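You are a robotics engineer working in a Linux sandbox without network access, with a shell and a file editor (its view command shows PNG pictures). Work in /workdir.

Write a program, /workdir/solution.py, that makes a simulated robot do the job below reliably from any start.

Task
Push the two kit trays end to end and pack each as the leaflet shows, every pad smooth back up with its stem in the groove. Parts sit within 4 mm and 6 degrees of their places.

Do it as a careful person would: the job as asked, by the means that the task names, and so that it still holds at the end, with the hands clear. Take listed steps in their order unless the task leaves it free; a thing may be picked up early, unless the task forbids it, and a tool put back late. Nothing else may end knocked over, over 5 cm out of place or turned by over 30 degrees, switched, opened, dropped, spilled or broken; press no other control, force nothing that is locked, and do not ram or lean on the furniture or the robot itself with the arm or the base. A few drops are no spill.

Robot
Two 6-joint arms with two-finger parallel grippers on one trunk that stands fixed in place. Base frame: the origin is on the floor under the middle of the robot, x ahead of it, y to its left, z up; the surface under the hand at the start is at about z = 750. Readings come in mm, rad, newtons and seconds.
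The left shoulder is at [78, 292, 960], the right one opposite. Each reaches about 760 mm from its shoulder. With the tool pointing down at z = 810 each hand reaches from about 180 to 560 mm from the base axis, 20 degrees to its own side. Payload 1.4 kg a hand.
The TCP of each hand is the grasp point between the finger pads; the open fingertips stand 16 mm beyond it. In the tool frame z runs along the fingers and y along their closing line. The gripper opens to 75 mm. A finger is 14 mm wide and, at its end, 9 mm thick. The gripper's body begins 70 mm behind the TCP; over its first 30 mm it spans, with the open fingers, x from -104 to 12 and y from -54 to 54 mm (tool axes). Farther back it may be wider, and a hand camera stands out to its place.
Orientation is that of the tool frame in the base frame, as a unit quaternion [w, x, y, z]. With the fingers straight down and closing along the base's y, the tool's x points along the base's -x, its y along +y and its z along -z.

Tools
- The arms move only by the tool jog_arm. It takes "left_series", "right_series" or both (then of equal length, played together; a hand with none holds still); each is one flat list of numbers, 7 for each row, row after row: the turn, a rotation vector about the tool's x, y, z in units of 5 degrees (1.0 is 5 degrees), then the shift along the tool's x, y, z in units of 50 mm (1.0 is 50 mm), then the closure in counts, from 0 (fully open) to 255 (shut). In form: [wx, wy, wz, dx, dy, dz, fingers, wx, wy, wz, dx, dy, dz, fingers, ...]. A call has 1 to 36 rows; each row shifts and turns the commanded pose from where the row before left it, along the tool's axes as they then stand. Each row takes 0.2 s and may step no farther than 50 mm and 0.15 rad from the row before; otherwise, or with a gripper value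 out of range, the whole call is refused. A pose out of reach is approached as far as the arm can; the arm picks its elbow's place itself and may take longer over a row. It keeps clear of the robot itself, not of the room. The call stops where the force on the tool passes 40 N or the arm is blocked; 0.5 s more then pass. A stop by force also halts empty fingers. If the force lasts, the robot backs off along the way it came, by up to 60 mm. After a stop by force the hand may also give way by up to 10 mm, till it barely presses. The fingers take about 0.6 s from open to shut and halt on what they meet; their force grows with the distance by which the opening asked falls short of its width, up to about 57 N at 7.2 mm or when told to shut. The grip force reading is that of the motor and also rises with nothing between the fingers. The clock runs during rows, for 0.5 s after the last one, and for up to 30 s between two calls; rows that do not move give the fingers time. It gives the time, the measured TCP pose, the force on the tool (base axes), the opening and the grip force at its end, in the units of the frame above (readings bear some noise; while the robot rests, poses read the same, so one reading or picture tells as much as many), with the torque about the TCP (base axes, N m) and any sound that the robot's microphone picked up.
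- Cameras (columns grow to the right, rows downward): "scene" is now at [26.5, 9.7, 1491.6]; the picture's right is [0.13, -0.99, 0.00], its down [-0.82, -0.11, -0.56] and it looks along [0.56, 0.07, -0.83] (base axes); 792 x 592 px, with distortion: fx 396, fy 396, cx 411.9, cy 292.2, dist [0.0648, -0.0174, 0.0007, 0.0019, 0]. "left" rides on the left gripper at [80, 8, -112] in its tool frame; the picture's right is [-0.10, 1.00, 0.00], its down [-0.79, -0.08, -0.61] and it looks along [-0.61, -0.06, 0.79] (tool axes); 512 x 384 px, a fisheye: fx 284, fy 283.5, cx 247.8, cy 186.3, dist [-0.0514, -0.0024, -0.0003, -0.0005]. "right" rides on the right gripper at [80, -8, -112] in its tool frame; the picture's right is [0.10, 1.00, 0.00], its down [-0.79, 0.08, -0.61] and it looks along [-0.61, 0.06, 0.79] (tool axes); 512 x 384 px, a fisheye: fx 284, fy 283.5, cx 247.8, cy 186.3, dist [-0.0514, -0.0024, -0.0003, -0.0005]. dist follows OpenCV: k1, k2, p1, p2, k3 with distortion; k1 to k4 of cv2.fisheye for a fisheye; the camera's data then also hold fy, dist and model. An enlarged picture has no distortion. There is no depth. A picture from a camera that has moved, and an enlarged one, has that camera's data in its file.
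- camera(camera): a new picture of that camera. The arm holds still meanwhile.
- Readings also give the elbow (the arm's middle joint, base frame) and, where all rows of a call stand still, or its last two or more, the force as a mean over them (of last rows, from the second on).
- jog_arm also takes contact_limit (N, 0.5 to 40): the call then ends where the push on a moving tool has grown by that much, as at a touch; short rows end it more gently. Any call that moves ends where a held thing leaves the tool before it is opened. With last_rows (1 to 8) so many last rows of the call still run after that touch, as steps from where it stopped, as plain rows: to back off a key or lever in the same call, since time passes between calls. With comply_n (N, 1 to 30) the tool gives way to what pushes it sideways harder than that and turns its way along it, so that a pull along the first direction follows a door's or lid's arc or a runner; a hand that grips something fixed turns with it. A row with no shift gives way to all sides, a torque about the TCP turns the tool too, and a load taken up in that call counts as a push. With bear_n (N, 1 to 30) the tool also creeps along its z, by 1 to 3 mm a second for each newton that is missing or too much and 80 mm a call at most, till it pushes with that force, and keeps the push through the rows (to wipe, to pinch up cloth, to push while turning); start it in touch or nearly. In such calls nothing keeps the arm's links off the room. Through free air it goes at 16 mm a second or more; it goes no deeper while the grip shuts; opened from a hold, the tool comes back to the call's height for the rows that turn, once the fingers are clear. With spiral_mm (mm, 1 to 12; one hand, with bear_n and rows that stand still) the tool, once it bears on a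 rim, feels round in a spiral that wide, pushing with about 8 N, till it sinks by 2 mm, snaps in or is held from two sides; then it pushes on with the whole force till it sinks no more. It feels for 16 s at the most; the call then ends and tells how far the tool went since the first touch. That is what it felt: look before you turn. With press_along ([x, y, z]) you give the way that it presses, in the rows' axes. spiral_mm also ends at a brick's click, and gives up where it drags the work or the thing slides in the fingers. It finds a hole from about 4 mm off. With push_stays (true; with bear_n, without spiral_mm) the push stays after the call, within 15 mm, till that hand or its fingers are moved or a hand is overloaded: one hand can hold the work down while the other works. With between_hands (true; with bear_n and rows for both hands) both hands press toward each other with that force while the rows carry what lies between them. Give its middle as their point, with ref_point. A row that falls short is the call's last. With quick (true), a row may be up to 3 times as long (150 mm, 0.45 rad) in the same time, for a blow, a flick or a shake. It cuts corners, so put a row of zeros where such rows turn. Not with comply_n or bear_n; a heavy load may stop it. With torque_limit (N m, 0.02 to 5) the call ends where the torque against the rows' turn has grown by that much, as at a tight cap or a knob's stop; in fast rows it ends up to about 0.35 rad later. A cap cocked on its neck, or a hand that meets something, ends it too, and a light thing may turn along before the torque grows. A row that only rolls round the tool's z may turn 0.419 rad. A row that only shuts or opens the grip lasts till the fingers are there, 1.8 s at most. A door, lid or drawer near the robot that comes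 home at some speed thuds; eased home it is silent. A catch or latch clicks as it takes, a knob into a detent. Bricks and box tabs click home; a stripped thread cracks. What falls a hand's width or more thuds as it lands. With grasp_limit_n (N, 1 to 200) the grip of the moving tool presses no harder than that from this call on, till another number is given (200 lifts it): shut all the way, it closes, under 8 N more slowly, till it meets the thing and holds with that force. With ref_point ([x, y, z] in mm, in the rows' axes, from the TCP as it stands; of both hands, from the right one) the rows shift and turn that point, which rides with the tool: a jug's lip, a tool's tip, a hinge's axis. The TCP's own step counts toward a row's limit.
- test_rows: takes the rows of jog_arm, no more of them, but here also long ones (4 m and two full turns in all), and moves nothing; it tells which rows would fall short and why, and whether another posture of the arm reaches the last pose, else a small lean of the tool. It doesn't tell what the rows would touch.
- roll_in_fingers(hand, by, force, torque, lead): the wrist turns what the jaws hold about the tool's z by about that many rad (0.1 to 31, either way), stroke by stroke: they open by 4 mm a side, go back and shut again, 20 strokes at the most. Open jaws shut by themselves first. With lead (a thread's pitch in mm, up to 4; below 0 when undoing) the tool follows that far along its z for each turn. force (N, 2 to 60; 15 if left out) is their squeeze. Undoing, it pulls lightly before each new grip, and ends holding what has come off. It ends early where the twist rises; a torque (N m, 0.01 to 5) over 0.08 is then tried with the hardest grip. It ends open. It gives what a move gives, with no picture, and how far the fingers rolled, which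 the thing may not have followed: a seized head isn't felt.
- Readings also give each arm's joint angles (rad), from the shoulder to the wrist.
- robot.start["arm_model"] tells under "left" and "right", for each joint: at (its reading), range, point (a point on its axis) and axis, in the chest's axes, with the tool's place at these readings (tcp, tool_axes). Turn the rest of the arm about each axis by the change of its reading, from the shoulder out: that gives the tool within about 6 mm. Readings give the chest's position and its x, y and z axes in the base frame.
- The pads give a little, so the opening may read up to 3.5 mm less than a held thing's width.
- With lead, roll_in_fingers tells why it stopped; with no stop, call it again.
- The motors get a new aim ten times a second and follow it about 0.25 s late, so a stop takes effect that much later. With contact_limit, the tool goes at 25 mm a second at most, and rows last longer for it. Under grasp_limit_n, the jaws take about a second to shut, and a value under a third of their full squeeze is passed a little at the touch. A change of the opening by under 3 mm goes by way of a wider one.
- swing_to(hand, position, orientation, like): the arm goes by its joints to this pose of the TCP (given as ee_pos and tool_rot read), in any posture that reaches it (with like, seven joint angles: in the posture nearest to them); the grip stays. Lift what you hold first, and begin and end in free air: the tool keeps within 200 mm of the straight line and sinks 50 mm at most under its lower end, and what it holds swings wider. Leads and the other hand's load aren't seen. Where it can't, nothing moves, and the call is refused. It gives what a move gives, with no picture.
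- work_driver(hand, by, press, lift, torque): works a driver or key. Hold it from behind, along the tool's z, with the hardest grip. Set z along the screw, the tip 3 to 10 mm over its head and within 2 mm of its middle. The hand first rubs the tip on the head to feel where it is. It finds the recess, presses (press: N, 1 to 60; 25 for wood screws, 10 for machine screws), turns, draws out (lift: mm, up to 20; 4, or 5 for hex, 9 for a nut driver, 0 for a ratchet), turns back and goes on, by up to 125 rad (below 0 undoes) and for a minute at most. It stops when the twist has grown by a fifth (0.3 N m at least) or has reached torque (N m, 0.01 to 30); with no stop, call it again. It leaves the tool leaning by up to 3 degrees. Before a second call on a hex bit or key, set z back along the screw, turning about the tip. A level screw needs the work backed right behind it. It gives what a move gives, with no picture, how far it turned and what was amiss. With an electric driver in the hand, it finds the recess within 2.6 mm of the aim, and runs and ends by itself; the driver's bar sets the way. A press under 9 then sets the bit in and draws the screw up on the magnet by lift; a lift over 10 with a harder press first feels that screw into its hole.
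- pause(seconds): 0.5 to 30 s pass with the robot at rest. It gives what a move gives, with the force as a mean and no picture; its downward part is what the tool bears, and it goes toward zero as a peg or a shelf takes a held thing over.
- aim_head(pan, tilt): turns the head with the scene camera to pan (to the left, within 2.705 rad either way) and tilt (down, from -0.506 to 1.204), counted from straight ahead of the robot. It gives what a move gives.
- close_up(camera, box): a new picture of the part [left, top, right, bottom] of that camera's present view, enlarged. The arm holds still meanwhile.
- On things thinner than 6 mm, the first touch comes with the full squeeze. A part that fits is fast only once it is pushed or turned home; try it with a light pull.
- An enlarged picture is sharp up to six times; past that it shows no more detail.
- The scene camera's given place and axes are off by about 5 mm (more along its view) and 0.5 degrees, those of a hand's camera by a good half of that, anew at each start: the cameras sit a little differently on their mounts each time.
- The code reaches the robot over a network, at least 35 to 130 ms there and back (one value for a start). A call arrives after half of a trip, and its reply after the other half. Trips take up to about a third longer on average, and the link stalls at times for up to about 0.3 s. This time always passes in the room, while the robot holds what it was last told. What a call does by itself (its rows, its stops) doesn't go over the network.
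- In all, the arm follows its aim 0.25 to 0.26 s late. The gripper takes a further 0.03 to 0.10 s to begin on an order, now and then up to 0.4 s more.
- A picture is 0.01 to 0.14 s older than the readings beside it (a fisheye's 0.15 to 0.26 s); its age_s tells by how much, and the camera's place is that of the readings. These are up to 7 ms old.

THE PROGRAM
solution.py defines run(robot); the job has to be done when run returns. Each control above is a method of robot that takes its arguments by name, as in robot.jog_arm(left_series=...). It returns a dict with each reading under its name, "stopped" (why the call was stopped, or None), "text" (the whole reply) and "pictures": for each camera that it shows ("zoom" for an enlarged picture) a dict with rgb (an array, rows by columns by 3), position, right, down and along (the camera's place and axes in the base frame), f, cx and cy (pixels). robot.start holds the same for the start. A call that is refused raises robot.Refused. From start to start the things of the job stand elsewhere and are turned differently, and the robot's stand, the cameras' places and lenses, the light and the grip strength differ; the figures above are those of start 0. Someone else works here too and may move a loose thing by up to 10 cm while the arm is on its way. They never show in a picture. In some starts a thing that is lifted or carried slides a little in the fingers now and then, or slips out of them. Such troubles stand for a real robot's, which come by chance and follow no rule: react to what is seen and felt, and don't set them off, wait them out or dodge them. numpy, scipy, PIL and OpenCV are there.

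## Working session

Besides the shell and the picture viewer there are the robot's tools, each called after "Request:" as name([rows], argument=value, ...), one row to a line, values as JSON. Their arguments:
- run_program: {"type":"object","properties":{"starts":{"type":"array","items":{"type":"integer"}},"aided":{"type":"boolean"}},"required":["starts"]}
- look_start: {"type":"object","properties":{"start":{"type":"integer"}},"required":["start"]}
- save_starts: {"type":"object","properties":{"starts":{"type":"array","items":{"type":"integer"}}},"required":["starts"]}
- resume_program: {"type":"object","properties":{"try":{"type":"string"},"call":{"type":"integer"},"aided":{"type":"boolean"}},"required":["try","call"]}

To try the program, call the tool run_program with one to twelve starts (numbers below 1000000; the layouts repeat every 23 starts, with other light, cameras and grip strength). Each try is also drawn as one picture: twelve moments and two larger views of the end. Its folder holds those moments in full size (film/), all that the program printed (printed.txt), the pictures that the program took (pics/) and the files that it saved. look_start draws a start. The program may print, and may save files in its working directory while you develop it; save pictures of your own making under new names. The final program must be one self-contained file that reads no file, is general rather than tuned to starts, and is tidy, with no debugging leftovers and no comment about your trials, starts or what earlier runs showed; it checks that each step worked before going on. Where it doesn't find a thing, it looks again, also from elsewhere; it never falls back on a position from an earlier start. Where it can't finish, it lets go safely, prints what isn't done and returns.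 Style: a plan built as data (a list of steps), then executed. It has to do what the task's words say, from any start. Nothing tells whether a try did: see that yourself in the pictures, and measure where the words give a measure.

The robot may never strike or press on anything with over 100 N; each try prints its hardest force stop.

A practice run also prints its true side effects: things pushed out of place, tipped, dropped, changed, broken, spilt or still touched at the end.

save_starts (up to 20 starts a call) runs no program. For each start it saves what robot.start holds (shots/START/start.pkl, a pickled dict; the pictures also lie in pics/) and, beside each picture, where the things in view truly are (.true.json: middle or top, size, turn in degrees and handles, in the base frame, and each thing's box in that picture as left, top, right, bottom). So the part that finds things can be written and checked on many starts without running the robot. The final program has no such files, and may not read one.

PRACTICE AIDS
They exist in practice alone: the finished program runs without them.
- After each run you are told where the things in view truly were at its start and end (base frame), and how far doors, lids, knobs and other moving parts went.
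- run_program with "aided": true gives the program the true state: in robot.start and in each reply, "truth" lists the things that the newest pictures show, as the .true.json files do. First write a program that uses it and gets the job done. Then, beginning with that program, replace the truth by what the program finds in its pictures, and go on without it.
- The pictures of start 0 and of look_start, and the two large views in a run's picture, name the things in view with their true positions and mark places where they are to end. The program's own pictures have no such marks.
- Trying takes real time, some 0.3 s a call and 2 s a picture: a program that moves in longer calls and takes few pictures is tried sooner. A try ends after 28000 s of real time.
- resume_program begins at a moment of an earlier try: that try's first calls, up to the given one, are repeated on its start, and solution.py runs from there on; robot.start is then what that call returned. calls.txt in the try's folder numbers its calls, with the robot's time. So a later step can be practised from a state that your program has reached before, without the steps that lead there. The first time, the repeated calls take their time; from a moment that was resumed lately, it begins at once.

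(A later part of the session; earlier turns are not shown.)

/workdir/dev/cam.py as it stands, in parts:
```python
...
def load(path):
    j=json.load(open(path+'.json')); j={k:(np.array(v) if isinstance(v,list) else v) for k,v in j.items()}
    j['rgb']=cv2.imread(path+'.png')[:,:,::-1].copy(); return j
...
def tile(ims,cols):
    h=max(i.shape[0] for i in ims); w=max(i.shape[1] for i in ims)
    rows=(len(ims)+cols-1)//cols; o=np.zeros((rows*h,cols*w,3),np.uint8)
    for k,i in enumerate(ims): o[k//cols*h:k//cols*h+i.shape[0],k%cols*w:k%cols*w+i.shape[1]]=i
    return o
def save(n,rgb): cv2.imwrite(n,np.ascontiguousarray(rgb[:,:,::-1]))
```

```bash
cd /workdir && cat src/30_vision.py; cat dev/S.py; cat dev/lib0.py; cat dev/build.py; cat dev/lay.py
```

```text
# ---------------------------------------------------------------- pictures

class View:
    """A picture with its lens; arm is the arm that carried the camera, if any."""

    def __init__(self, picture, arm=None):
        self.rgb = picture["rgb"]
        self.size = np.array(self.rgb.shape[1::-1])
        self.model, self.dist = picture.get("model"), picture.get("dist")
        self.focal = np.array([picture["f"], picture.get("fy", picture["f"])])
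        self.centre = np.array([picture["cx"], picture["cy"]])
        self.given = frame_of([picture[key] for key in ("right", "down", "along")], picture["position"])
        self.arm = arm
        if arm:
            self.angles = arm.chain.solve(self.given @ inverse(arm.mount), arm.angles)[0]
        self.tones, self.slopes = {}, {}

    def pixels(self, points):
        """Where points in the camera's frame appear."""
        radius = np.hypot(points[..., :1], points[..., 1:2]) + 1e-9
        if self.model == "fisheye":
            angle = np.arctan2(radius, points[..., 2:])
            bent = np.minimum(angle, 1.5) ** 2
            plane = points[..., :2] / radius * angle * np.polyval([*self.dist[::-1], 1], bent)
        else:
            plane = points[..., :2] / np.maximum(points[..., 2:], 1)
        if self.model == "radial":
            k1, k2, p1, p2, k3 = self.dist
            x, y = plane[..., :1], plane[..., 1:]
            r2 = np.minimum(x * x + y * y, 3)
            plane = plane * (1 + k1 * r2 + k2 * r2 ** 2 + k3 * r2 ** 3) + np.concatenate(
                [2 * p1 * x * y + p2 * (r2 + 2 * x * x), p1 * (r2 + 2 * y * y) + 2 * p2 * x * y], -1)
        return plane * self.focal + self.centre

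    def shows(self, pixels, border=4):
        inside = ((pixels > border) & (pixels < self.size - 1 - border)).all(-1)
        if self.model == "fisheye":
            inside &= np.linalg.norm(pixels - self.centre, axis=-1) < 0.93 * self.focal[0]
        return inside

    def tone(self, name):
        """A grey picture in which things of that colour stand out bright."""
        if name not in self.tones:
            red, green, blue = cv2.split(cv2.GaussianBlur(self.rgb.astype(np.float32), (0, 0), 0.6))
            colour = np.maximum(np.maximum(green - red, red - blue), 0)
            self.tones[name] = {"dark": lambda: -(green + 1.5 * colour),
                                "steel": lambda: -(green + 1.5 * colour - 5 * np.clip(blue - green, -8, 8) + 40),
                                "pulp": lambda: red + np.maximum(red - blue, 0),
                                "grey": lambda: green - np.minimum(1.5 * colour, green)}[name]()
        return self.tones[name]

    def slope(self, name, blur):
        """The tone's gradient, scaled so that any clear edge has about length 1."""
        if (name, blur) not in self.slopes:
            tone = cv2.GaussianBlur(self.tone(name), (0, 0), blur)
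            slope = np.dstack([cv2.Sobel(tone, -1, 1, 0), cv2.Sobel(tone, -1, 0, 1)]) * blur / 8
            floor = 0.04 * (np.abs(tone) + 30)
            self.slopes[name, blur] = slope / (np.linalg.norm(slope, axis=2) + floor)[..., None]
        return self.slopes[name, blur]


def sample(image, pixels):
    pixels = pixels.astype(np.float32)
    return cv2.remap(image, pixels[..., 0], pixels[..., 1], cv2.INTER_LINEAR, borderMode=cv2.BORDER_REPLICATE)


def crossing(planes, eye, rays, margin):
    """How far along each ray it enters a convex solid; infinite where it misses."""
    towards = rays @ planes[:, :3].T
    towards[np.abs(towards) < 1e-9] = 1e-9
    depth = (margin - planes[:, :3] @ eye - planes[:, 3]) / towards
    enter = np.where(towards < 0, depth, 0).max(1)
    return np.where(enter < np.where(towards > 0, depth, np.inf).min(1), enter, np.inf)


def outline(shape, relative, step):
    """Points and tangents, in a shape's frame, of its outline as seen from a camera."""
    eye = inverse(relative)[:3, 3]
    points, tangents = [], []
    for index, solid in enumerate(shape.solids[:shape.drawn]):
        seen = carry(relative, solid)
        axis = seen.mean(0) / np.linalg.norm(seen.mean(0))
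        across = np.cross((0, 1, 0), axis)
        plane = seen @ np.array([across, np.cross(axis, across)]).T / np.maximum(seen @ axis, 1)[:, None]
        corners = solid[cv2.convexHull((plane * 1000).astype(np.float32), returnPoints=False)[:, 0]]
        sides = np.roll(corners, -1, 0) - corners
        ends = np.r_[0, np.cumsum(np.linalg.norm(sides, axis=1))]
        along = np.arange(step / 2, ends[-1], step)
        side = np.searchsorted(ends, along) - 1
        tangent = sides[side] / np.diff(ends)[side, None]
        point = corners[side] + tangent * (along - ends[side])[:, None]
        free = np.ones(len(point), bool)
        for other, planes in enumerate(shape.planes):
            if other != index:
                free &= np.isinf(crossing(planes, eye, point - eye, 0.4))
        points.append(point[free])
        tangents.append(tangent[free])
    return np.vstack(points), np.vstack(tangents)


def edges(view, shape, relative, others, margin=2.0):
    """The unhidden outline: its points, pixels, outward normals and the pixels' Jacobians."""
    points, tangents = outline(shape, relative, shape.step)
    seen = carry(relative, points)
    free = view.shows(view.pixels(seen)) & (seen[:, 2] > 10)
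    for other, place in others:
        back = inverse(place)
        rays = seen @ back[:3, :3].T
        alike = other.tone == shape.tone != "pulp"
        for planes in other.blockers:
            free &= crossing(planes, back[:3, 3], rays, margin if other.tone != "pulp" else 0) > (1e9 if alike else 1)
    points, tangents, seen = points[free], tangents[free], seen[free]
    pixels = view.pixels(seen)
    slope = np.stack([view.pixels(seen + axis * 0.01) - pixels for axis in relative[:3, :3].T], 2) / 0.01
    along = np.einsum("nij,nj->ni", slope, tangents)
    normals = along[:, ::-1] * (1, -1) / (np.linalg.norm(along, axis=1, keepdims=True) + 1e-9)
    return points, pixels, normals, np.concatenate([slope, np.cross(points[:, None], slope)], 2)


def nearest_edge(tone, pixels, normals, reach):
    """Offset along each normal of the best fall in tone within reach, and its contrast."""
    offsets = np.arange(-reach - 1, reach + 1.01, 0.5)
    values = sample(tone, pixels[:, None] + offsets[None, :, None] * normals[:, None])
    fall, offsets = values[:, :-4] - values[:, 4:], offsets[2:-2]
    level = np.abs(values[:, :-4]) + np.abs(values[:, 4:]) + 40
    peak = (fall[:, 1:-1] >= fall[:, :-2]) & (fall[:, 1:-1] > fall[:, 2:])
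    merit = np.where(peak, np.minimum(fall / level, 0.2)[:, 1:-1], 0) * np.exp(-(offsets[1:-1] / reach) ** 2)
    rows, best = np.arange(len(pixels)), merit.argmax(1) + 1
    before, top, after = (fall[rows, best + i] for i in (-1, 0, 1))
    fine = np.clip(0.5 * (before - after) / np.minimum(before - 2 * top + after, -1e-6), -1, 1)
    return offsets[best] + 0.5 * fine, np.where(merit.max(1) > 0, top / level[rows, best], 0)


def scatter(view, shape, relative, spread, others):
    """The most likely offset of a shape's pose, by trying many within its spread."""
    _, pixels, normals, jacobian = edges(view, shape, relative, others)
    if len(pixels) < 12:
        return np.zeros(6)
    keep = np.linspace(0, len(pixels) - 1, min(len(pixels), 110)).astype(int)
    pixels, normals, jacobian = pixels[keep], normals[keep], jacobian[keep].reshape(-1, 6)
    root = np.linalg.cholesky(spread)
    moves = (jacobian @ root).astype(np.float32)
    width = math.sqrt((moves ** 2).sum() / len(keep))
    blur = max(1.0, min(4.0, round(width / 4)))
    random = np.random.default_rng(0)
    tried = random.standard_normal((int(np.clip(40 * (width / blur) ** 2, 600, 12000)), 6)) * 1.3
    _, gains, directions = np.linalg.svd(moves / math.sqrt(len(keep)), full_matrices=False)
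    for blur in (blur, max(1.0, blur / 2), max(1.0, blur / 2), 1.0):
        where = pixels + (tried.astype(np.float32) @ moves.T).reshape(len(tried), -1, 2)
        match = -(sample(view.slope(shape.tone, blur), where) * normals).sum(2)
        score = (match * np.abs(match)).mean(1) - 0.004 * (tried ** 2).sum(1)
        best = tried[np.argsort(-score)[:25]]
        jitter = random.standard_normal((25, 40, 6)) * np.minimum(0.5 * blur / (gains + 1e-9), 0.5)
        jitter[:, 0] = 0
        tried = (best[:, None] + jitter @ directions).reshape(-1, 6)
    return root @ best[0]


def register(view, shape, relative, spread, others):
    """Fit a shape's outline to a picture.

    Returns the pose seen from the camera, the information that the edges hold on it, their
    pull away from it, the share of the outline that was found and the outline's length in mm.
    """
    spread = spread + np.diag(sigmas(0.05, 0.02) ** 2)
    offset = scatter(view, shape, relative, spread, others)
    prior, tone = np.linalg.inv(spread), view.tone(shape.tone)
    scale = view.focal[0] / np.linalg.norm(carry(relative, shape.middle))
    noise = math.hypot(0.3, shape.rough * scale)
    for reach in np.maximum((5, 4, 3, 3, 2.5), 3 * noise).round(0):
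        points, pixels, normals, jacobian = edges(view, shape, relative @ from_six(offset), others)
        if len(points) < 12:
            return None
        gap, contrast = nearest_edge(tone, pixels, normals, reach)
        rows, step = np.einsum("ni,nij->nj", normals, jacobian), np.zeros(6)
        for _ in range(4):
            miss = gap - rows @ step
            weight = np.clip(contrast / 0.06, 0, 1) ** 2 / (1 + (miss / max(noise, reach / 5)) ** 2) ** 2
            weight *= shape.step / 12 / noise ** 2
            information, pull = rows.T @ (rows * weight[:, None]), rows.T @ (weight * gap)
            step = np.linalg.solve(information + prior, pull - prior @ offset)
        offset = to_six(from_six(offset) @ from_six(step))
    found = (np.abs(gap - rows @ step) < 2.2 * noise) & (contrast > 0.03)
    return relative @ from_six(offset), information, pull - information @ step, found.mean(), len(found) * shape.step


# ---------------------------------------------------------------- what the robot believes

class Thing:
    """Something with a shape; its pose counts from the base, or from the hand that holds it."""

    def __init__(self, name, shape):
        self.name, self.shape = name, shape
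        self.frame, self.holder = None, None


class World:
    """One Kalman filter over the errors of the cameras and arms and the poses of all things."""

    JOINT_ERROR = np.array([0.6, 1.0, 1.5, 3.0, 3.0, 3.0]) * DEG
    JOINT_SAG = np.array([0.01, 0.1, 0.1, 0.6, 0.6, 0.3]) * DEG
    PLAY = sigmas(0.9, 0.25)

    def __init__(self):
        self.mean, self.cov, self.blocks = np.zeros(0), np.zeros((0, 0)), {}
        self.things, self.arms = [], []
        self.forget("scene", sigmas((3.5, 3.5, 6), 0.5))

    def add_arm(self, arm):
        self.arms.append(arm)
        for part, spread in (("joints", self.JOINT_ERROR), ("sag", self.JOINT_SAG), ("stand", sigmas(1.5, 0.1)),
                             ("play", self.PLAY), ("mount", sigmas(2.0, 0.25))):
            self.forget((arm, part), spread)

    def forget(self, key, spread):
        """Start six numbers of the state afresh."""
        if key not in self.blocks:
            self.blocks[key] = np.arange(6) + len(self.mean)
            self.mean, self.cov = np.pad(self.mean, (0, 6)), np.pad(self.cov, (0, 6))
        block = self.blocks[key]
        self.mean[block], self.cov[block], self.cov[:, block] = 0, 0, 0
        self.cov[block, block] = spread ** 2

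    def loosen(self, key, spread):
        block = self.blocks[key]
        self.cov[block, block] += spread ** 2

    def fade(self, arm, travel):
        """An arm's play changes as it moves."""
        block, kept = self.blocks[arm, "play"], math.exp(-travel / 200)
        self.mean[block] *= kept
        self.cov[block] *= kept
        self.cov[:, block] *= kept
        self.loosen((arm, "play"), self.PLAY * math.sqrt(1 - kept ** 2))

    def put(self, thing, frame, spread, holder=None):
        """Take a thing to be at a pose in the base frame."""
        if thing not in self.things:
            self.things.append(thing)
        thing.frame, thing.holder = inverse(self.hand(holder)) @ frame if holder else frame, holder
        self.forget(thing, spread)

    def drop(self, thing):
        if thing in self.things:
            self.things.remove(thing)
        thing.frame, thing.holder = None, None

    def value(self, key):
        return self.mean[self.blocks[key]]

    def hand(self, arm, angles=None):
        """The true pose of a hand at these joint readings."""
        angles = arm.angles if angles is None else angles
        bent = angles + self.value((arm, "joints")) + self.value((arm, "sag")) * arm.weight(angles)
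        stand, play = self.value((arm, "stand")), self.value((arm, "play"))
        tool = arm.chain.forward(bent)
        tool = moved(tool, stand[:3] + np.cross(stand[3:], tool[:3, 3] - arm.chain.points[0]), stand[3:])
        return moved(tool, play[:3], play[3:])

    def eye(self, view):
        if view.arm:
            return self.hand(view.arm, view.angles) @ view.arm.mount @ from_six(self.value((view.arm, "mount")))
        return view.given @ from_six(self.value("scene"))

    def place(self, thing):
        own = thing.frame @ from_six(self.value(thing))
        return self.hand(thing.holder) @ own if thing.holder else own

    def relative(self, view, thing):
        if view.arm and thing.holder is view.arm:
            mount = view.arm.mount @ from_six(self.value((view.arm, "mount")))
            return inverse(mount) @ thing.frame @ from_six(self.value(thing))
        return inverse(self.eye(view)) @ self.place(thing)

    def sensitivity(self, view, thing, about_pose):
        """A thing's pose in a view, counted from about_pose, and its Jacobian by the state."""
        keys = [thing, (view.arm, "mount") if view.arm else "scene"]
        for arm in {view.arm} ^ {thing.holder}:
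            keys += [(arm, part) for part in ("joints", "sag", "stand", "play")] if arm else []
        back = inverse(about_pose)
        here = to_six(back @ self.relative(view, thing))
        jacobian = np.zeros((6, len(self.mean)))
        for index in np.concatenate([self.blocks[key] for key in keys]):
            self.mean[index] += 1e-3
            jacobian[:, index] = (to_six(back @ self.relative(view, thing)) - here) / 1e-3
            self.mean[index] -= 1e-3
        return here, jacobian

    def match(self, view, thing):
        """Fit a thing in a picture, near where it is believed to be."""
        expected = self.relative(view, thing)
        jacobian = self.sensitivity(view, thing, expected)[1]
        others = [(other.shape, self.relative(view, other)) for other in self.things if other is not thing]
        return register(view, thing.shape, expected, jacobian @ self.cov @ jacobian.T, others)

    def observe(self, view, thing):
        """Find a thing in a picture and learn from it; False where it isn't there."""
        fit = self.match(view, thing)
        if fit is None or fit[3] < thing.shape.share or fit[4] < thing.shape.length:
            return False
        self.learn(view, thing, *fit[:3])
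        return True

    def learn(self, view, thing, fitted, information, pull):
        soften = np.linalg.inv(np.eye(6) + information @ np.diag(sigmas(0.15, 0.08) ** 2))
        information, pull, before = soften @ information, soften @ pull, self.mean.copy()
        for _ in range(3):
            here, jacobian = self.sensitivity(view, thing, fitted)
            shared = self.cov @ jacobian.T
            gain = shared @ np.linalg.inv(np.eye(6) + information @ jacobian @ shared)
            self.mean = before + gain @ (pull - information @ (here + jacobian @ (before - self.mean)))
        self.cov -= gain @ information @ shared.T
        self.cov = (self.cov + self.cov.T) / 2

import sys,glob,pickle,json,time,os
sys.path.insert(0,'/workdir/dev')
for _f in sorted(glob.glob('/workdir/src/*.py')): exec(compile(open(_f).read(),_f,'exec'))
from cam import load,tile,save
np.set_printoptions(precision=2,suppress=True,linewidth=170)
class Stub:
    def __init__(s,start,side,pic):
        s.side=side; s.chain=Chain(start,side); s.read(start); s.load=0
        s.mount=inverse(s.chain.forward(s.angles))@View(pic).given
    def read(s,r): s.angles=np.array(r[s.side+'_joint angles'])[Chain.JOINTS]
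    def weight(s,a): return s.chain.weight(a,0)
def draw(view,items,gam=.6,scale=1,color=(255,0,0)):
    im=(255*(view.rgb/255.)**gam).astype('u1')
    if scale!=1: im=cv2.resize(im,None,fx=scale,fy=scale,interpolation=cv2.INTER_CUBIC)
    im=np.ascontiguousarray(im)
    for k,(shape,rel) in enumerate(items):
        if carry(rel,shape.middle)[2]<20: continue
        px=edges(view,shape,rel,[o for j,o in enumerate(items) if j!=k])[1]
        for p in px: cv2.circle(im,tuple((((p+.5)*scale-.5)*16).astype(int)),14,color,-1,cv2.LINE_AA,4)
    return im
def drawworld(w,view,**k): return draw(view,[(t.shape,w.relative(view,t)) for t in w.things],**k)
def ortho(v,rel,o,ex,ey,ur,vr,S=6,gam=.6,grid=5):
    U,V=np.meshgrid(np.arange(ur[0],ur[1],1/S),np.arange(vr[1],vr[0],-1/S)); P=np.array(o)+U[...,None]*np.array(ex)+V[...,None]*np.array(ey)
    uv=v.pixels(carry(rel,P)).astype('f4'); im=(255*(cv2.remap(v.rgb,uv[...,0],uv[...,1],cv2.INTER_CUBIC)/255.)**gam).astype('u1')
    if grid:
      for u in range(int(ur[0]//grid*grid),int(ur[1]),grid):
        for w in range(int(vr[0]//grid*grid),int(vr[1]),grid): cv2.circle(im,(int((u-ur[0])*S),int((vr[1]-w)*S)),1,(255,0,0) if u==0 or w==0 else (255,255,0) if u%25==0 or w%25==0 else (0,255,255),-1)
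    return im
import numpy as np, cv2, pickle, math
from scipy.spatial.transform import Rotation as Rot
def q2R(q): return Rot.from_quat([q[1],q[2],q[3],q[0]]).as_matrix()
DOWN=np.array([[-1.,0,0],[0,1,0],[0,0,-1]])
def Rz(a): return Rot.from_euler('z',a,degrees=True).as_matrix()
def Ry(a): return Rot.from_euler('y',a,degrees=True).as_matrix()
def Rx(a): return Rot.from_euler('x',a,degrees=True).as_matrix()
def rodr(a,t):
    K=np.array([[0,-a[2],a[1]],[a[2],0,-a[0]],[-a[1],a[0],0]]); return np.eye(3)+math.sin(t)*K+(1-math.cos(t))*K@K
class Kin:
    J=[0,1,3,4,5,6]
    def __init__(s,start,side):
        m=start['arm_model'][side]; J=s.J
        s.at=np.array(m['at'])[J]; s.rng=np.array(m['range'])[J]
        s.pt=np.array(m['point'])[J]+start['chest position']; s.ax=np.array(m['axis'])[J]; s.ax/=np.linalg.norm(s.ax,axis=1)[:,None]
        s.tcp=np.array(m['tcp'])+start['chest position']; u,_,vt=np.linalg.svd(np.array(m['tool_axes']).T); s.R=u@vt
    def fk(s,q,full=False):
        R=np.eye(3);t=np.zeros(3);P=[];A=[]
        for i in range(6):
            P.append(R@s.pt[i]+t);A.append(R@s.ax[i])
            Q=rodr(s.ax[i],q[i]-s.at[i]); t=t+R@(s.pt[i]-Q@s.pt[i]); R=R@Q
        return (R@s.tcp+t,R@s.R,np.array(P),np.array(A)) if full else (R@s.tcp+t,R@s.R)
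    def ik(s,p,R,q=None,margin=0.03):
        q=s.at.copy() if q is None else np.array(q,float)
        for it in range(80):
            pp,RR,P,A=s.fk(q,True)
            e=np.r_[p-pp,200*Rot.from_matrix(R@RR.T).as_rotvec()]
            if np.linalg.norm(e)<0.05: break
            Jm=np.r_[np.cross(A,pp-P).T,200*A.T]
            d=np.linalg.solve(Jm.T@Jm+30*np.eye(6),Jm.T@e); d*=min(1,0.4/np.abs(d).max())
            q=np.clip(q+d,s.rng[:,0]+margin,s.rng[:,1]-margin)
        return q,np.linalg.norm(e)
def axes(p):
    A=np.array([p['right'],p['down'],p['along']],float).T
    u,_,vt=np.linalg.svd(A); return u@vt
def pix(p,C):
    C=np.atleast_2d(C); x=C[:,0]/C[:,2]; y=C[:,1]/C[:,2]
    m=p.get('model'); fy=p.get('fy',p['f'])
    if m=='fisheye':
        r=np.hypot(C[:,0],C[:,1])+1e-12; t=np.arctan2(r,C[:,2]); k=p['dist']
        td=t*(1+k[0]*t**2+k[1]*t**4+k[2]*t**6+k[3]*t**8); x=C[:,0]/r*td; y=C[:,1]/r*td
    elif m=='radial':
        k1,k2,p1,p2,k3=p['dist']; r2=x*x+y*y; g=1+k1*r2+k2*r2**2+k3*r2**3
        x,y=x*g+2*p1*x*y+p2*(r2+2*x*x), y*g+p1*(r2+2*y*y)+2*p2*x*y
    return np.c_[p['f']*x+p['cx'],fy*y+p['cy']]
def proj(p,P): return pix(p,(np.atleast_2d(P)-p['position'])@axes(p))
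class Log:
    def __init__(s,robot): s.r=robot; s.log=[('start',{},robot.start)]; s.start=robot.start; s.Refused=robot.Refused
    def __getattr__(s,n):
        def f(**k):
            r=getattr(s.r,n)(**k); s.log.append((n,k,{a:(b if a!='pictures' else {c:{x:y for x,y in p.items() if x!='rgb'} for c,p in b.items()}) for a,b in r.items()})); return r
        return f
    def dump(s): pickle.dump(s.log[1:],open('log.pkl','wb')); pickle.dump({k:v for k,v in s.start.items() if k!='pictures'},open('start.pkl','wb'))
class Arm:
    def __init__(s,robot,side):
        s.r=robot; s.side=side; s.k=Kin(robot.start,side); s.g=0; s.read(robot.start); s.cp,s.cR=s.p,s.R
        pic=robot.start['pictures'][side]; s.camR=s.R.T@axes(pic); s.camp=s.R.T@(pic['position']-s.p); s.lens={k:v for k,v in pic.items() if k!='rgb'}
    def read(s,r):
        s.p=np.array(r[s.side+'_ee_pos']); s.R=q2R(r[s.side+'_tool_rot']); s.q=np.array(r[s.side+'_joint angles'])[Kin.J]; s.last=r
    def play(s,poses,fromcmd=False,**kw):
        p,R=(s.cp,s.cR) if fromcmd else (s.p,s.R); rows=[]
        for p1,R1 in poses:
            rv=Rot.from_matrix(R.T@R1).as_rotvec(); d=p1-p
            n=max(1,int(math.ceil(max(np.linalg.norm(d)/kw.get('step',45),np.linalg.norm(rv)/0.14))))
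            for i in range(n):
                rows.append([float(x) for x in list(rv/n/math.radians(5))+list(R.T@d/n/50)+[s.g]]); R=R@Rot.from_rotvec(rv/n).as_matrix()
            p=p1
        kw.pop('step',0)
        for i in range(0,len(rows),36):
            r=s.r.jog_arm(**{s.side+'_series':sum(rows[i:i+36],[])},**kw); s.read(r)
            if r['stopped']: print('STOPPED',r['stopped']); break
        s.cp,s.cR=p,R
        return r
    def goq(s,q):
        n=max(1,int(np.abs(q-s.q).max()/0.1)+1); return s.play([s.k.fk(s.q+(q-s.q)*(i+1)/n) for i in range(n)])
    def go(s,p,R,**kw): return s.play([(np.array(p,float),R)],**kw)
    def campic(s,p=None,R=None):
        p=s.p if p is None else p; R=s.R if R is None else R; A=R@s.camR
        return dict(s.lens,position=p+R@s.camp,right=A[:,0],down=A[:,1],along=A[:,2])
    def zoom(s,P,pad=10,minw=0):
        uv=proj(s.campic(),P); a=uv.min(0)-pad; b=uv.max(0)+pad
        a=np.clip(a,0,[511,383]); b=np.clip(b,0,[511,383])
        return s.r.close_up(camera=s.side,box=[int(a[0]),int(a[1]),int(b[0]),int(b[1])])
import glob,sys
def text(upto=None):
    return "\n".join(open(f).read().rstrip("\n")+"\n" for f in sorted(glob.glob('/workdir/src/*.py')) if upto is None or f.split('/')[-1][:2]<=upto)
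if __name__=='__main__':
    t=text()
    for extra in sys.argv[1:]: t+="\n\n"+open(extra).read()
    compile(t,'solution.py','exec'); open('/workdir/solution.py','w').write(t); print(len(t.splitlines()),'lines')
from S import *
def layout(n):
    d={}
    st=pickle.load(open(f'/workdir/shots/{n}/start.pkl','rb'))
    for c in('scene','left','right'):
        f=f'/workdir/shots/{n}/pics/000_{c}.true.json'
        if os.path.exists(f):
            for t in json.load(open(f))['things']:
                l=d.setdefault(t['name'],[])
                if not any(o['centre']==t['centre'] for o in l): l.append(t)
    for l in d.values(): l.sort(key=lambda t:(t['centre'][1] if t['name'] in('kit tray','kit post') else t['centre'][0]))
    return st,d
if __name__=='__main__':
    for n in range(23):
        st,d=layout(n); f=lambda k:' '.join(f"({t['centre'][0]:.0f},{t['centre'][1]:.0f},{(t['yaw']+90+180)%360-180:.0f})" for t in d.get(k,[]))
        print(n,'post',[t['centre'][:2] for t in d['kit post']],'tray',f('kit tray'),'board',f('small parts board'),'rest',f('pad rest'),'leaf',d['leaflet'][0]['centre'] if 'leaflet' in d else '',st['chest position'])
    c=Chain(st,'right'); print(c.points,c.axes,c.range,c.rest,c.tool)
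```

```bash
cd /workdir/dev && python lay.py; cat ../shots/0/pics/000_scene.true.json | head -c 3500; cat ../solution.py | tail -30; cat cam.py
```

```text
0 post [[618.0, -45.0], [618.0, 200.0]] tray (437,-79,8) (408,230,-4) board (491,-341,5) rest (479,472,-3) leaf  [0.0, -0.1, 960.1]
1 post [[568.0, -145.0], [568.0, 100.0]] tray (401,-200,10) (388,130,0) board (441,-422,-2) rest (475,346,-2) leaf  [0.1, 0.0, 960.0]
2 post [[568.0, -246.0], [568.0, -1.0]] tray (385,-310,11) (387,4,4) board (439,-544,1) rest (442,295,22) leaf  [-0.1, -0.2, 960.0]
3 post [[618.0, -196.0], [618.0, 49.0]] tray (462,-165,4) (423,99,178) board (507,-430,9) rest (505,317,4) leaf  [-0.0, -0.0, 959.9]
4 post [[618.0, -96.0], [618.0, 149.0]] tray (433,-137,13) (449,147,173) board (491,-385,-1) rest (491,363,8) leaf  [-0.0, -0.1, 960.1]
5 post [[518.0, -196.0], [518.0, 49.0]] tray (324,-230,8) (338,80,0) board (406,-473,-5) rest (406,318,-10) leaf [669.0, -59.0, 1017.0] [0.0, 0.0, 960.2]
6 post [[568.0, -195.0], [568.0, 50.0]] tray (393,-209,9) (385,94,-12) board (440,-444,2) rest (465,325,1) leaf  [-0.1, 0.1, 959.9]
7 post [[518.0, -196.0], [518.0, 49.0]] tray (360,-229,-1) (338,80,0) board (392,-489,-4) rest (418,322,-14) leaf [662.0, -77.0, 1017.0] [0.1, 0.1, 960.0]
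8 post [[568.0, -196.0], [568.0, 49.0]] tray (416,-172,-3) (350,106,-179) board (445,-478,-10) rest (474,314,3) leaf  [0.2, 0.0, 960.1]
9 post [[568.0, -46.0], [568.0, 199.0]] tray (371,-44,-15) (388,230,0) board (439,-344,4) rest (452,483,5) leaf [715.0, 80.0, 1017.0] [-0.1, 0.0, 959.8]
10 post [[618.0, -96.0], [618.0, 149.0]] tray (444,-115,5) (438,180,0) board (484,-345,2) rest (511,433,-24) leaf  [-0.1, -0.1, 960.0]
11 post [[568.0, -246.0], [568.0, -1.0]] tray (393,-259,-1) (388,30,0) board (447,-518,-9) rest (436,253,-1) leaf  [0.1, 0.1, 960.0]
12 post [[518.0, -146.0], [518.0, 99.0]] tray (344,-180,6) (338,130,0) board (392,-442,4) rest (413,372,-3) leaf [662.0, -17.0, 1017.0] [-0.1, 0.0, 960.2]
13 post [[618.0, -196.0], [618.0, 49.0]] tray (450,-257,-2) (438,80,0) board (489,-484,5) rest (520,316,-6) leaf  [-0.0, 0.0, 960.0]
14 post [[568.0, -146.0], [568.0, 99.0]] tray (397,-136,10) (401,154,-180) board (461,-396,-2) rest (439,392,8) leaf [718.0, -10.0, 1017.0] [0.0, -0.1, 960.0]
15 post [[518.0, -96.0], [518.0, 149.0]] tray (360,-159,4) (338,180,0) board (400,-402,7) rest (402,430,4) leaf [666.0, 44.0, 1017.0] [0.1, 0.1, 959.9]
16 post [[618.0, -96.0], [618.0, 149.0]] tray (446,-120,8) (438,180,0) board (508,-355,0) rest (498,416,16) leaf  [0.0, -0.3, 959.9]
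17 post [[618.0, -96.0], [618.0, 149.0]] tray (426,-117,5) (438,180,0) board (508,-355,0) rest (509,407,-9) leaf  [0.0, 0.1, 959.9]
18 post [[618.0, -46.0], [618.0, 199.0]] tray (438,-61,163) (438,230,0) board (496,-306,-3) rest (491,419,0) leaf  [-0.1, -0.0, 959.9]
19 post [[618.0, -96.0], [618.0, 149.0]] tray (465,-85,3) (438,180,0) board (499,-384,-1) rest (494,426,9) leaf  [-0.1, -0.0, 959.9]
20 post [[568.0, -146.0], [568.0, 99.0]] tray (404,-149,-9) (388,130,0) board (446,-428,-3) rest (467,344,3) leaf [721.0, -17.0, 1017.0] [-0.1, -0.0, 959.8]
21 post [[618.0, -96.0], [618.0, 149.0]] tray (464,-89,4) (413,194,171) board (498,-365,-10) rest (501,435,13) leaf  [-0.1, -0.1, 959.9]
22 post [[618.0, -196.0], [618.0, 49.0]] tray (453,-230,10) (438,80,0) board (489,-470,1) rest (501,298,-3) leaf  [0.0, -0.0, 960.1]
[[  59.94 -300.01  919.2 ]
 [  75.44 -312.72  960.1 ]
 [  91.33 -325.72 1223.3 ]
 [ 284.8  -484.26 1255.8 ]
 [ 315.7  -509.56 1182.1 ]
 [ 285.1  -485.06 1146.5 ]] [[ 0.    0.    1.  ]
 [ 0.63  0.77  0.  ]
 [ 0.63  0.77  0.  ]
 [ 0.63  0.77  0.  ]
 [-0.77  0.63 -0.01]
 [-0.   -0.01 -1.  ]] [[-2.58  3.02]
 [-1.54  2.06]
 [ 0.03  3.05]
 [-1.54  1.54]
 [ 0.03  3.11]
 [-2.06  2.06]] [-0.69  0.08  1.6   1.45  1.58 -0.68] [[  -1.      0.     -0.    240.8 ]
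 [   0.      1.     -0.01 -486.65]
 [   0.     -0.01   -1.   1015.6 ]
 [   0.      0.      0.      1.  ]]
{"time_s": 0.0, "things": [{"name": "kit post", "centre": [618.0, 200.0, 804.0], "size": [92.0, 107.0, 199.0], "yaw": 0.0, "tilt": 90, "foot_top_z": [753.0, 854.0], "box": [320, 203, 408, 262]}, {"name": "kit link arm", "centre": [371.0, -351.0, 764.0], "size": [109.0, 19.0, 16.0], "yaw": -83.0, "tilt": 0, "foot_top_z": [756.0, 772.0], "box": [589, 367, 652, 382]}, {"name": "kit charging pad", "centre": [406.0, 475.0, 788.0], "size": [86.0, 123.0, 8.0], "yaw": -90.0, "tilt": 0, "foot_top_z": [784.0, 792.0], "box": [185, 276, 240, 329]}, {"name": "kit screw pouch", "centre": [575.0, -334.0, 771.0], "size": [66.0, 30.0, 6.0], "yaw": -85.0, "tilt": 90, "foot_top_z": [756.0, 786.0], "box": [580, 280, 614, 289]}, {"name": "kit cable bundle", "centre": [469.0, -343.0, 764.0], "size": [91.0, 29.0, 17.0], "yaw": -87.0, "tilt": 0, "foot_top_z": [756.0, 773.0], "box": [585, 322, 635, 336]}, {"name": "kit tray", "centre": [437.0, -79.0, 801.0], "size": [235.0, 147.0, 103.0], "yaw": -82.0, "tilt": 0, "foot_top_z": [750.0, 853.0], "box": [423, 274, 554, 358]}, {"name": "kit post", "centre": [618.0, -45.0, 804.0], "size": [92.0, 107.0, 199.0], "yaw": 0.0, "tilt": 90, "foot_top_z": [753.0, 854.0], "box": [425, 213, 518, 274]}, {"name": "kit link arm", "centre": [419.0, -347.0, 764.0], "size": [109.0, 19.0, 16.0], "yaw": -86.0, "tilt": 0, "foot_top_z": [756.0, 772.0], "box": [584, 343, 645, 359]}, {"name": "kit charging pad", "centre": [551.0, 469.0, 788.0], "size": [86.0, 123.0, 8.0], "yaw": -95.0, "tilt": 0, "foot_top_z": [784.0, 792.0], "box": [217, 227, 263, 271]}, {"name": "kit screw pouch", "centre": [625.0, -329.0, 771.0], "size": [66.0, 30.0, 6.0], "yaw": -85.0, "tilt": 90,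 "foot_top_z": [756.0, 786.0], "box": [577, 262, 590, 270]}, {"name": "kit cable bundle", "centre": [525.0, -338.0, 764.0], "size": [91.0, 29.0, 17.0], "yaw": -84.0, "tilt": 0, "foot_top_z": [756.0, 773.0], "box": [580, 300, 628, 312]}, {"name": "kit tray", "centre": [408.0, 230.0, 801.0], "size": [235.0, 147.0, 103.0], "yaw": -94.0, "tilt": 0, "foot_top_z": [750.0, 853.0], "box": [251, 266, 390, 359]}, {"name": "small parts board", "centre": [491.0, -341.0, 759.0], "size": [130.0, 300.0, 18.0], "yaw": -85.0, "tilt": 0, "foot_top_z": [750.0, 768.0], "box": [561, 264, 658, 394]}, {"name": "pad rest", "centre": [479.0, 472.0, 767.0], "size": [100.0, 285.0, 34.0], "yaw": -93.0, "tilt": 0, "foot_top_z": [750.0, 784.0], "box": [181, 261, 246, 344]}, {"name": "post rest", "centre": [608.0, 75.0, 775.0], "size": [460.0, 80.0, 50.0], "yaw": -90.0, "tilt": 0, "foot_top_z": [750.0, 800.0], "box": [349, 244, 514, 274]}]}    def go(s,p,R,**kw): return s.play([(np.array(p,float),R)],**kw)
    def campic(s,p=None,R=None):
        p=s.p if p is None else p; R=s.R if R is None else R; A=R@s.camR
        return dict(s.lens,position=p+R@s.camp,right=A[:,0],down=A[:,1],along=A[:,2])
    def zoom(s,P,pad=10,minw=0):
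        uv=proj(s.campic(),P); a=uv.min(0)-pad; b=uv.max(0)+pad
        a=np.clip(a,0,[511,383]); b=np.clip(b,0,[511,383])
        return s.r.close_up(camera=s.side,box=[int(a[0]),int(a[1]),int(b[0]),int(b[1])])
def run(robot):
    np.set_printoptions(precision=1,suppress=True,linewidth=200)
    robot=Log(robot); s=robot.start
    a=Arm(robot,'right')
    def show(tag):
        print(tag,'err',a.p-a.cp,np.degrees(Rot.from_matrix(a.R@a.cR.T).as_rotvec()),'F',a.last['right_force'],'t',a.last['time_s'])
    def go(p,R,n=0,**k): a.play([(np.array(p,float),R)]*(1+n),fromcmd=True,**k)
    P=np.array([380,-200,930.])
    go(P,DOWN); show('big')
    for i in range(3): a.read(robot.pause(seconds=1)); show('pause')
    go(P,DOWN,5); show('zero rows')
    for d in ([1,0,0],[0,1,0],[0,0,-1]):
        for k in (2,4,6,8,10,8,6,4,2,0):
            go(P+k*np.array(d),DOWN); show(f'{d} {k}')
    for k in range(3):
        go(P+[0,0,60],DOWN); show('up'); go(P,DOWN,step=10); show('down')
    for tgt in ([420,-100,900],[300,-350,880],[450,-250,900]):
        go(tgt,DOWN); 
        for i in range(5):
            e=np.array(tgt)-a.p; r=Rot.from_matrix(DOWN@a.R.T).as_rotvec(); print('  servo',e,np.degrees(r),a.cp-tgt)
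            go(a.cp+e,Rot.from_rotvec(r).as_matrix()@a.cR)
    robot.dump()
import numpy as np, cv2, json, pickle
def load(path):
    j=json.load(open(path+'.json')); j={k:(np.array(v) if isinstance(v,list) else v) for k,v in j.items()}
    j['rgb']=cv2.imread(path+'.png')[:,:,::-1].copy(); return j
def axes(p):
    A=np.array([p['right'],p['down'],p['along']],float).T
    u,_,vt=np.linalg.svd(A); return u@vt
def pix(p,C):
    C=np.atleast_2d(C); x=C[:,0]/C[:,2]; y=C[:,1]/C[:,2]
    m=p.get('model'); fy=p.get('fy',p['f'])
    if m=='fisheye':
        r=np.hypot(C[:,0],C[:,1])+1e-12; t=np.arctan2(r,C[:,2]); k=p['dist']
        td=t*(1+k[0]*t**2+k[1]*t**4+k[2]*t**6+k[3]*t**8); x=C[:,0]/r*td; y=C[:,1]/r*td
    elif m=='radial':
        k1,k2,p1,p2,k3=p['dist']; r2=x*x+y*y; g=1+k1*r2+k2*r2**2+k3*r2**3
        x,y=x*g+2*p1*x*y+p2*(r2+2*x*x), y*g+p1*(r2+2*y*y)+2*p2*x*y
    return np.c_[p['f']*x+p['cx'],fy*y+p['cy']]
def proj(p,P): return pix(p,(np.atleast_2d(P)-p['position'])@axes(p))
def raysc(p,uv):
    uv=np.atleast_2d(uv).astype(float); m=p.get('model'); fy=p.get('fy',p['f'])
    K=np.array([[p['f'],0,p['cx']],[0,fy,p['cy']],[0,0,1.]])
    if m=='fisheye': xy=cv2.fisheye.undistortPoints(uv[:,None],K,np.array(p['dist'],float))[:,0]
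    elif m=='radial': xy=cv2.undistortPoints(uv[:,None],K,np.array(p['dist'],float))[:,0]
    else: xy=(uv-[p['cx'],p['cy']])/[p['f'],fy]
    d=np.c_[xy,np.ones(len(xy))]; return d/np.linalg.norm(d,axis=1)[:,None]
def rays(p,uv): return raysc(p,uv)@axes(p).T
def onz(p,uv,z):
    d=rays(p,uv); return p['position']+d*((z-p['position'][2])/d[:,2])[:,None]
def tile(ims,cols):
    h=max(i.shape[0] for i in ims); w=max(i.shape[1] for i in ims)
    rows=(len(ims)+cols-1)//cols; o=np.zeros((rows*h,cols*w,3),np.uint8)
    for k,i in enumerate(ims): o[k//cols*h:k//cols*h+i.shape[0],k%cols*w:k%cols*w+i.shape[1]]=i
    return o
def save(n,rgb): cv2.imwrite(n,np.ascontiguousarray(rgb[:,:,::-1]))
```

View /workdir/start0/pics/000_scene.png

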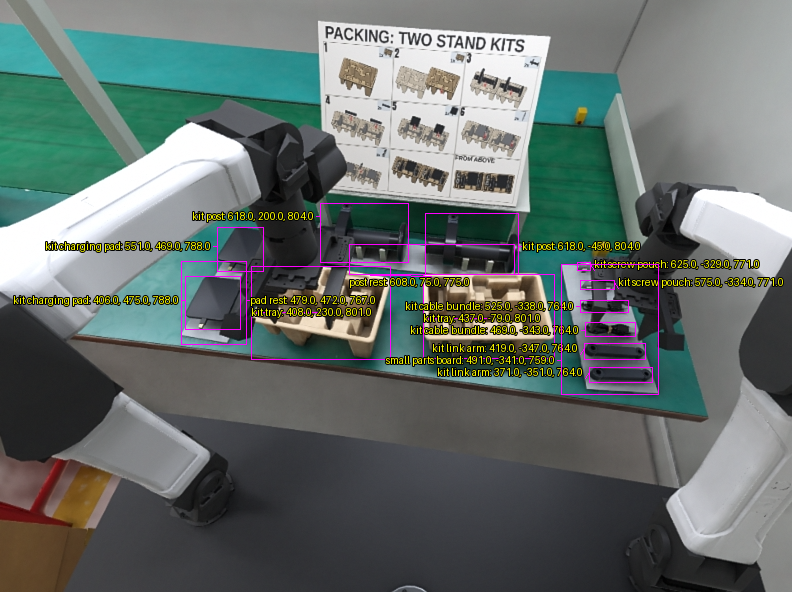

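View /workdir/v/above_raw.png

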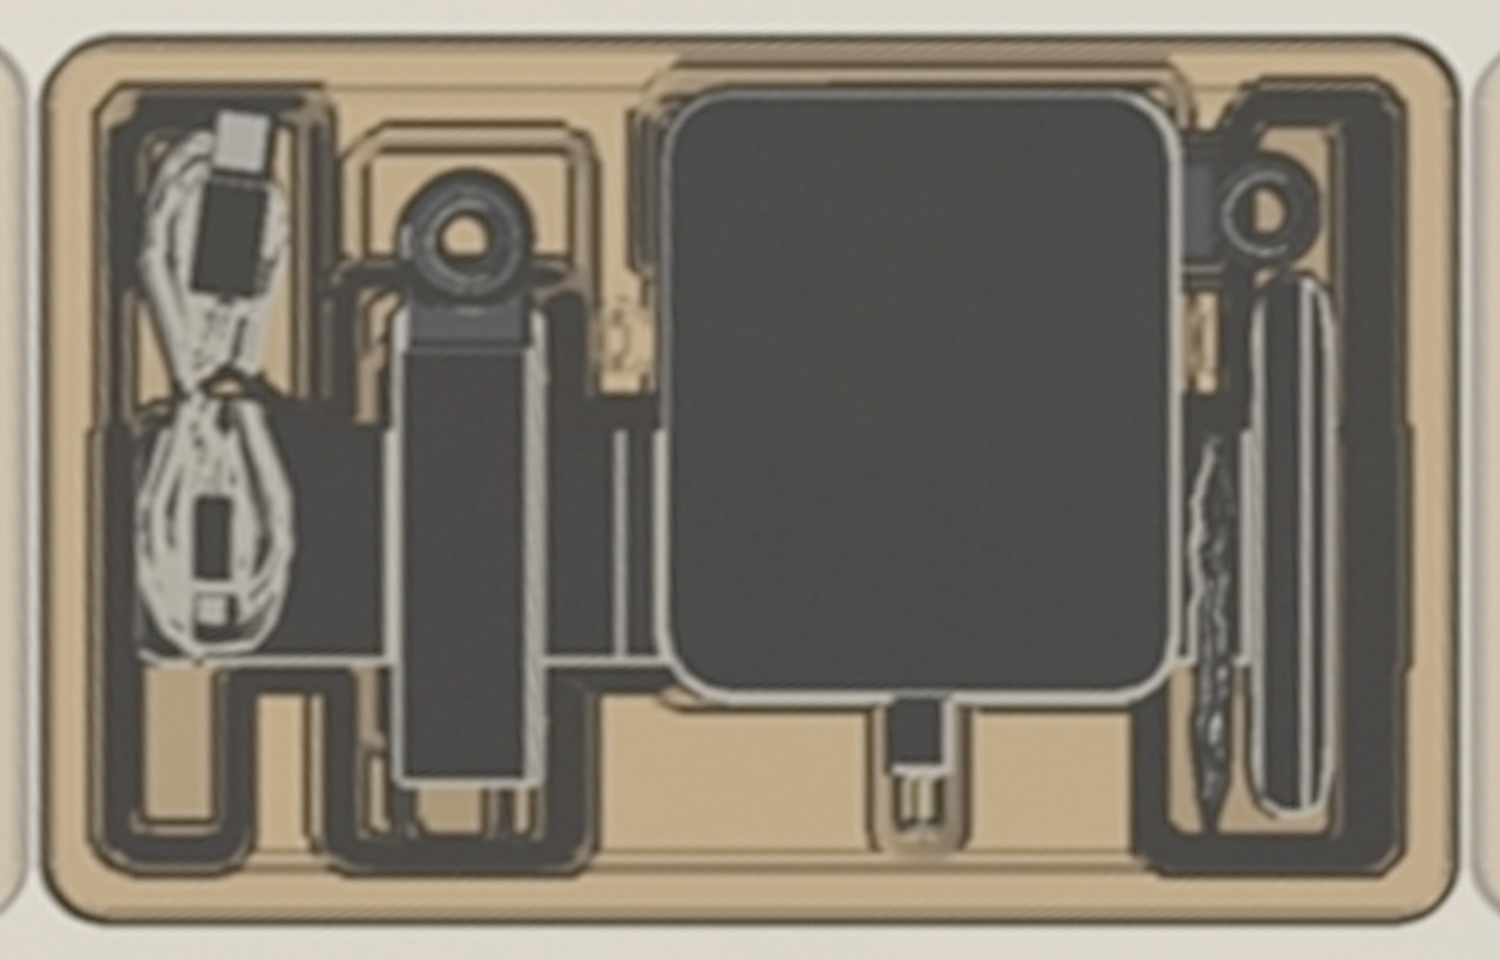

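```bash
cd /workdir && ls v | head -80; ls runs/005_start15/pics | head -80; ls runs/008_start15/pics | grep png | tr '\n' ' '; cat dev/slices.py
```

```text
a.png
above.png
above_raw.png
b.png
c.png
000_left.json
000_left.png
000_right.json
000_right.png
000_scene.json
000_scene.png
007_scene.json
007_scene.png
008_zoom.json
008_zoom.png
013_zoom.json
013_zoom.png
016_zoom.json
016_zoom.png
020_zoom.json
020_zoom.png
023_zoom.json
023_zoom.png
027_zoom.json
027_zoom.png
030_zoom.json
030_zoom.png
034_zoom.json
034_zoom.png
037_zoom.json
037_zoom.png
041_zoom.json
041_zoom.png
045_zoom.json
045_zoom.png
048_zoom.json
048_zoom.png
052_zoom.json
052_zoom.png
055_zoom.json
055_zoom.png
059_zoom.json
059_zoom.png
064_right.json
064_right.png
065_zoom.json
065_zoom.png
066_zoom.json
066_zoom.png
067_zoom.json
067_zoom.png
068_zoom.json
068_zoom.png
069_zoom.json
069_zoom.png
070_zoom.json
070_zoom.png
071_zoom.json
071_zoom.png
000_left.png 000_right.png 000_scene.png 003_zoom.png 004_zoom.png 005_zoom.png 006_zoom.png 007_zoom.png 008_zoom.png 013_right.png 014_zoom.png 015_zoom.png 016_zoom.png 020_right.png 021_zoom.png 022_zoom.png 023_zoom.png 027_right.png 028_zoom.png 029_zoom.png 030_zoom.png 038_right.png 039_zoom.png 042_right.png 043_zoom.png 047_right.png 048_zoom.png 051_right.png 052_zoom.png 056_right.png 057_zoom.png 061_right.png 062_zoom.png 070_left.png 071_zoom.png 074_left.png 075_zoom.png 079_left.png 080_zoom.png 088_left.png 089_zoom.png 090_zoom.png 093_left.png 094_zoom.png 095_zoom.png 099_left.png 100_zoom.png 101_zoom.png 105_left.png 106_zoom.png 107_zoom.png 115_zoom.png 116_right.png 118_zoom.png 119_right.png 121_zoom.png 122_right.png 127_zoom.png 128_right.png 130_zoom.png 131_right.png 133_zoom.png 134_right.png from fit0 import *
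P=np.load('/workdir/dev/cloud.npy')
def sl(ax,a,b,S=3):
    Q=P[(P[:,ax]>=a)&(P[:,ax]<b)]; h=Q[:,0] if ax==1 else -Q[:,1]; L=80 if ax==1 else 125
    H=np.histogram2d(110-Q[:,2],h+L,bins=(115*S,2*L*S),range=((0,115),(0,2*L)))[0]; H=cv2.GaussianBlur(H,(0,0),.7)
    im=np.repeat((255-255*np.clip(H/np.percentile(H[H>0.05],80),0,1)).astype('u1')[...,None],3,2); g=im.copy()
    for x in range(-120,121,10):
        cv2.line(g,((x+L)*S,0),((x+L)*S,999),(255,150,150) if x%50==0 else (170,210,255),1)
    for z in range(0,111,10): cv2.line(g,(0,(110-z)*S),(1999,(110-z)*S),(255,150,150) if z%50==0 else (170,210,255),1)
    im=np.minimum(im,g)
    for x in range(-120,121,20): cv2.putText(im,str(x if ax==1 else -x),((x+L)*S-10,115*S-3),0,.35,(0,0,200),1)
    for z in range(0,111,20): cv2.putText(im,str(z),(0,(110-z)*S+3),0,.35,(0,0,200),1)
    cv2.putText(im,f'{"XY"[ax]} {a}..{b}',(30,14),0,.5,(200,0,0),1); return im
if __name__=='__main__':
    save('/workdir/v/a.png',tile([sl(1,a,b) for a,b in ((90,99),(76,82),(42,54),(19,25),(2,10),(-20,-12),(-31,-25),(-55,-45),(-66,-60),(-76,-72),(-84,-78),(-95,-86))],3))
    save('/workdir/v/b.png',tile([sl(0,a,b) for a,b in ((-56,-46),(-42,-36),(-16,-5),(17,28),(39,50),(58,64))],2))
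```

```bash
cd /workdir/dev && python slices.py && python -c "
from S import *
ims=[load(f'/workdir/runs/008_start15/pics/{n}')['rgb'] for n in ('115_zoom','118_zoom','121_zoom','116_right','119_right','122_right')]
save('/workdir/v/c.png',tile([(255*(i/255.)**.55).astype('u1') for i in ims],3))
"
```

```text
(no output)
```

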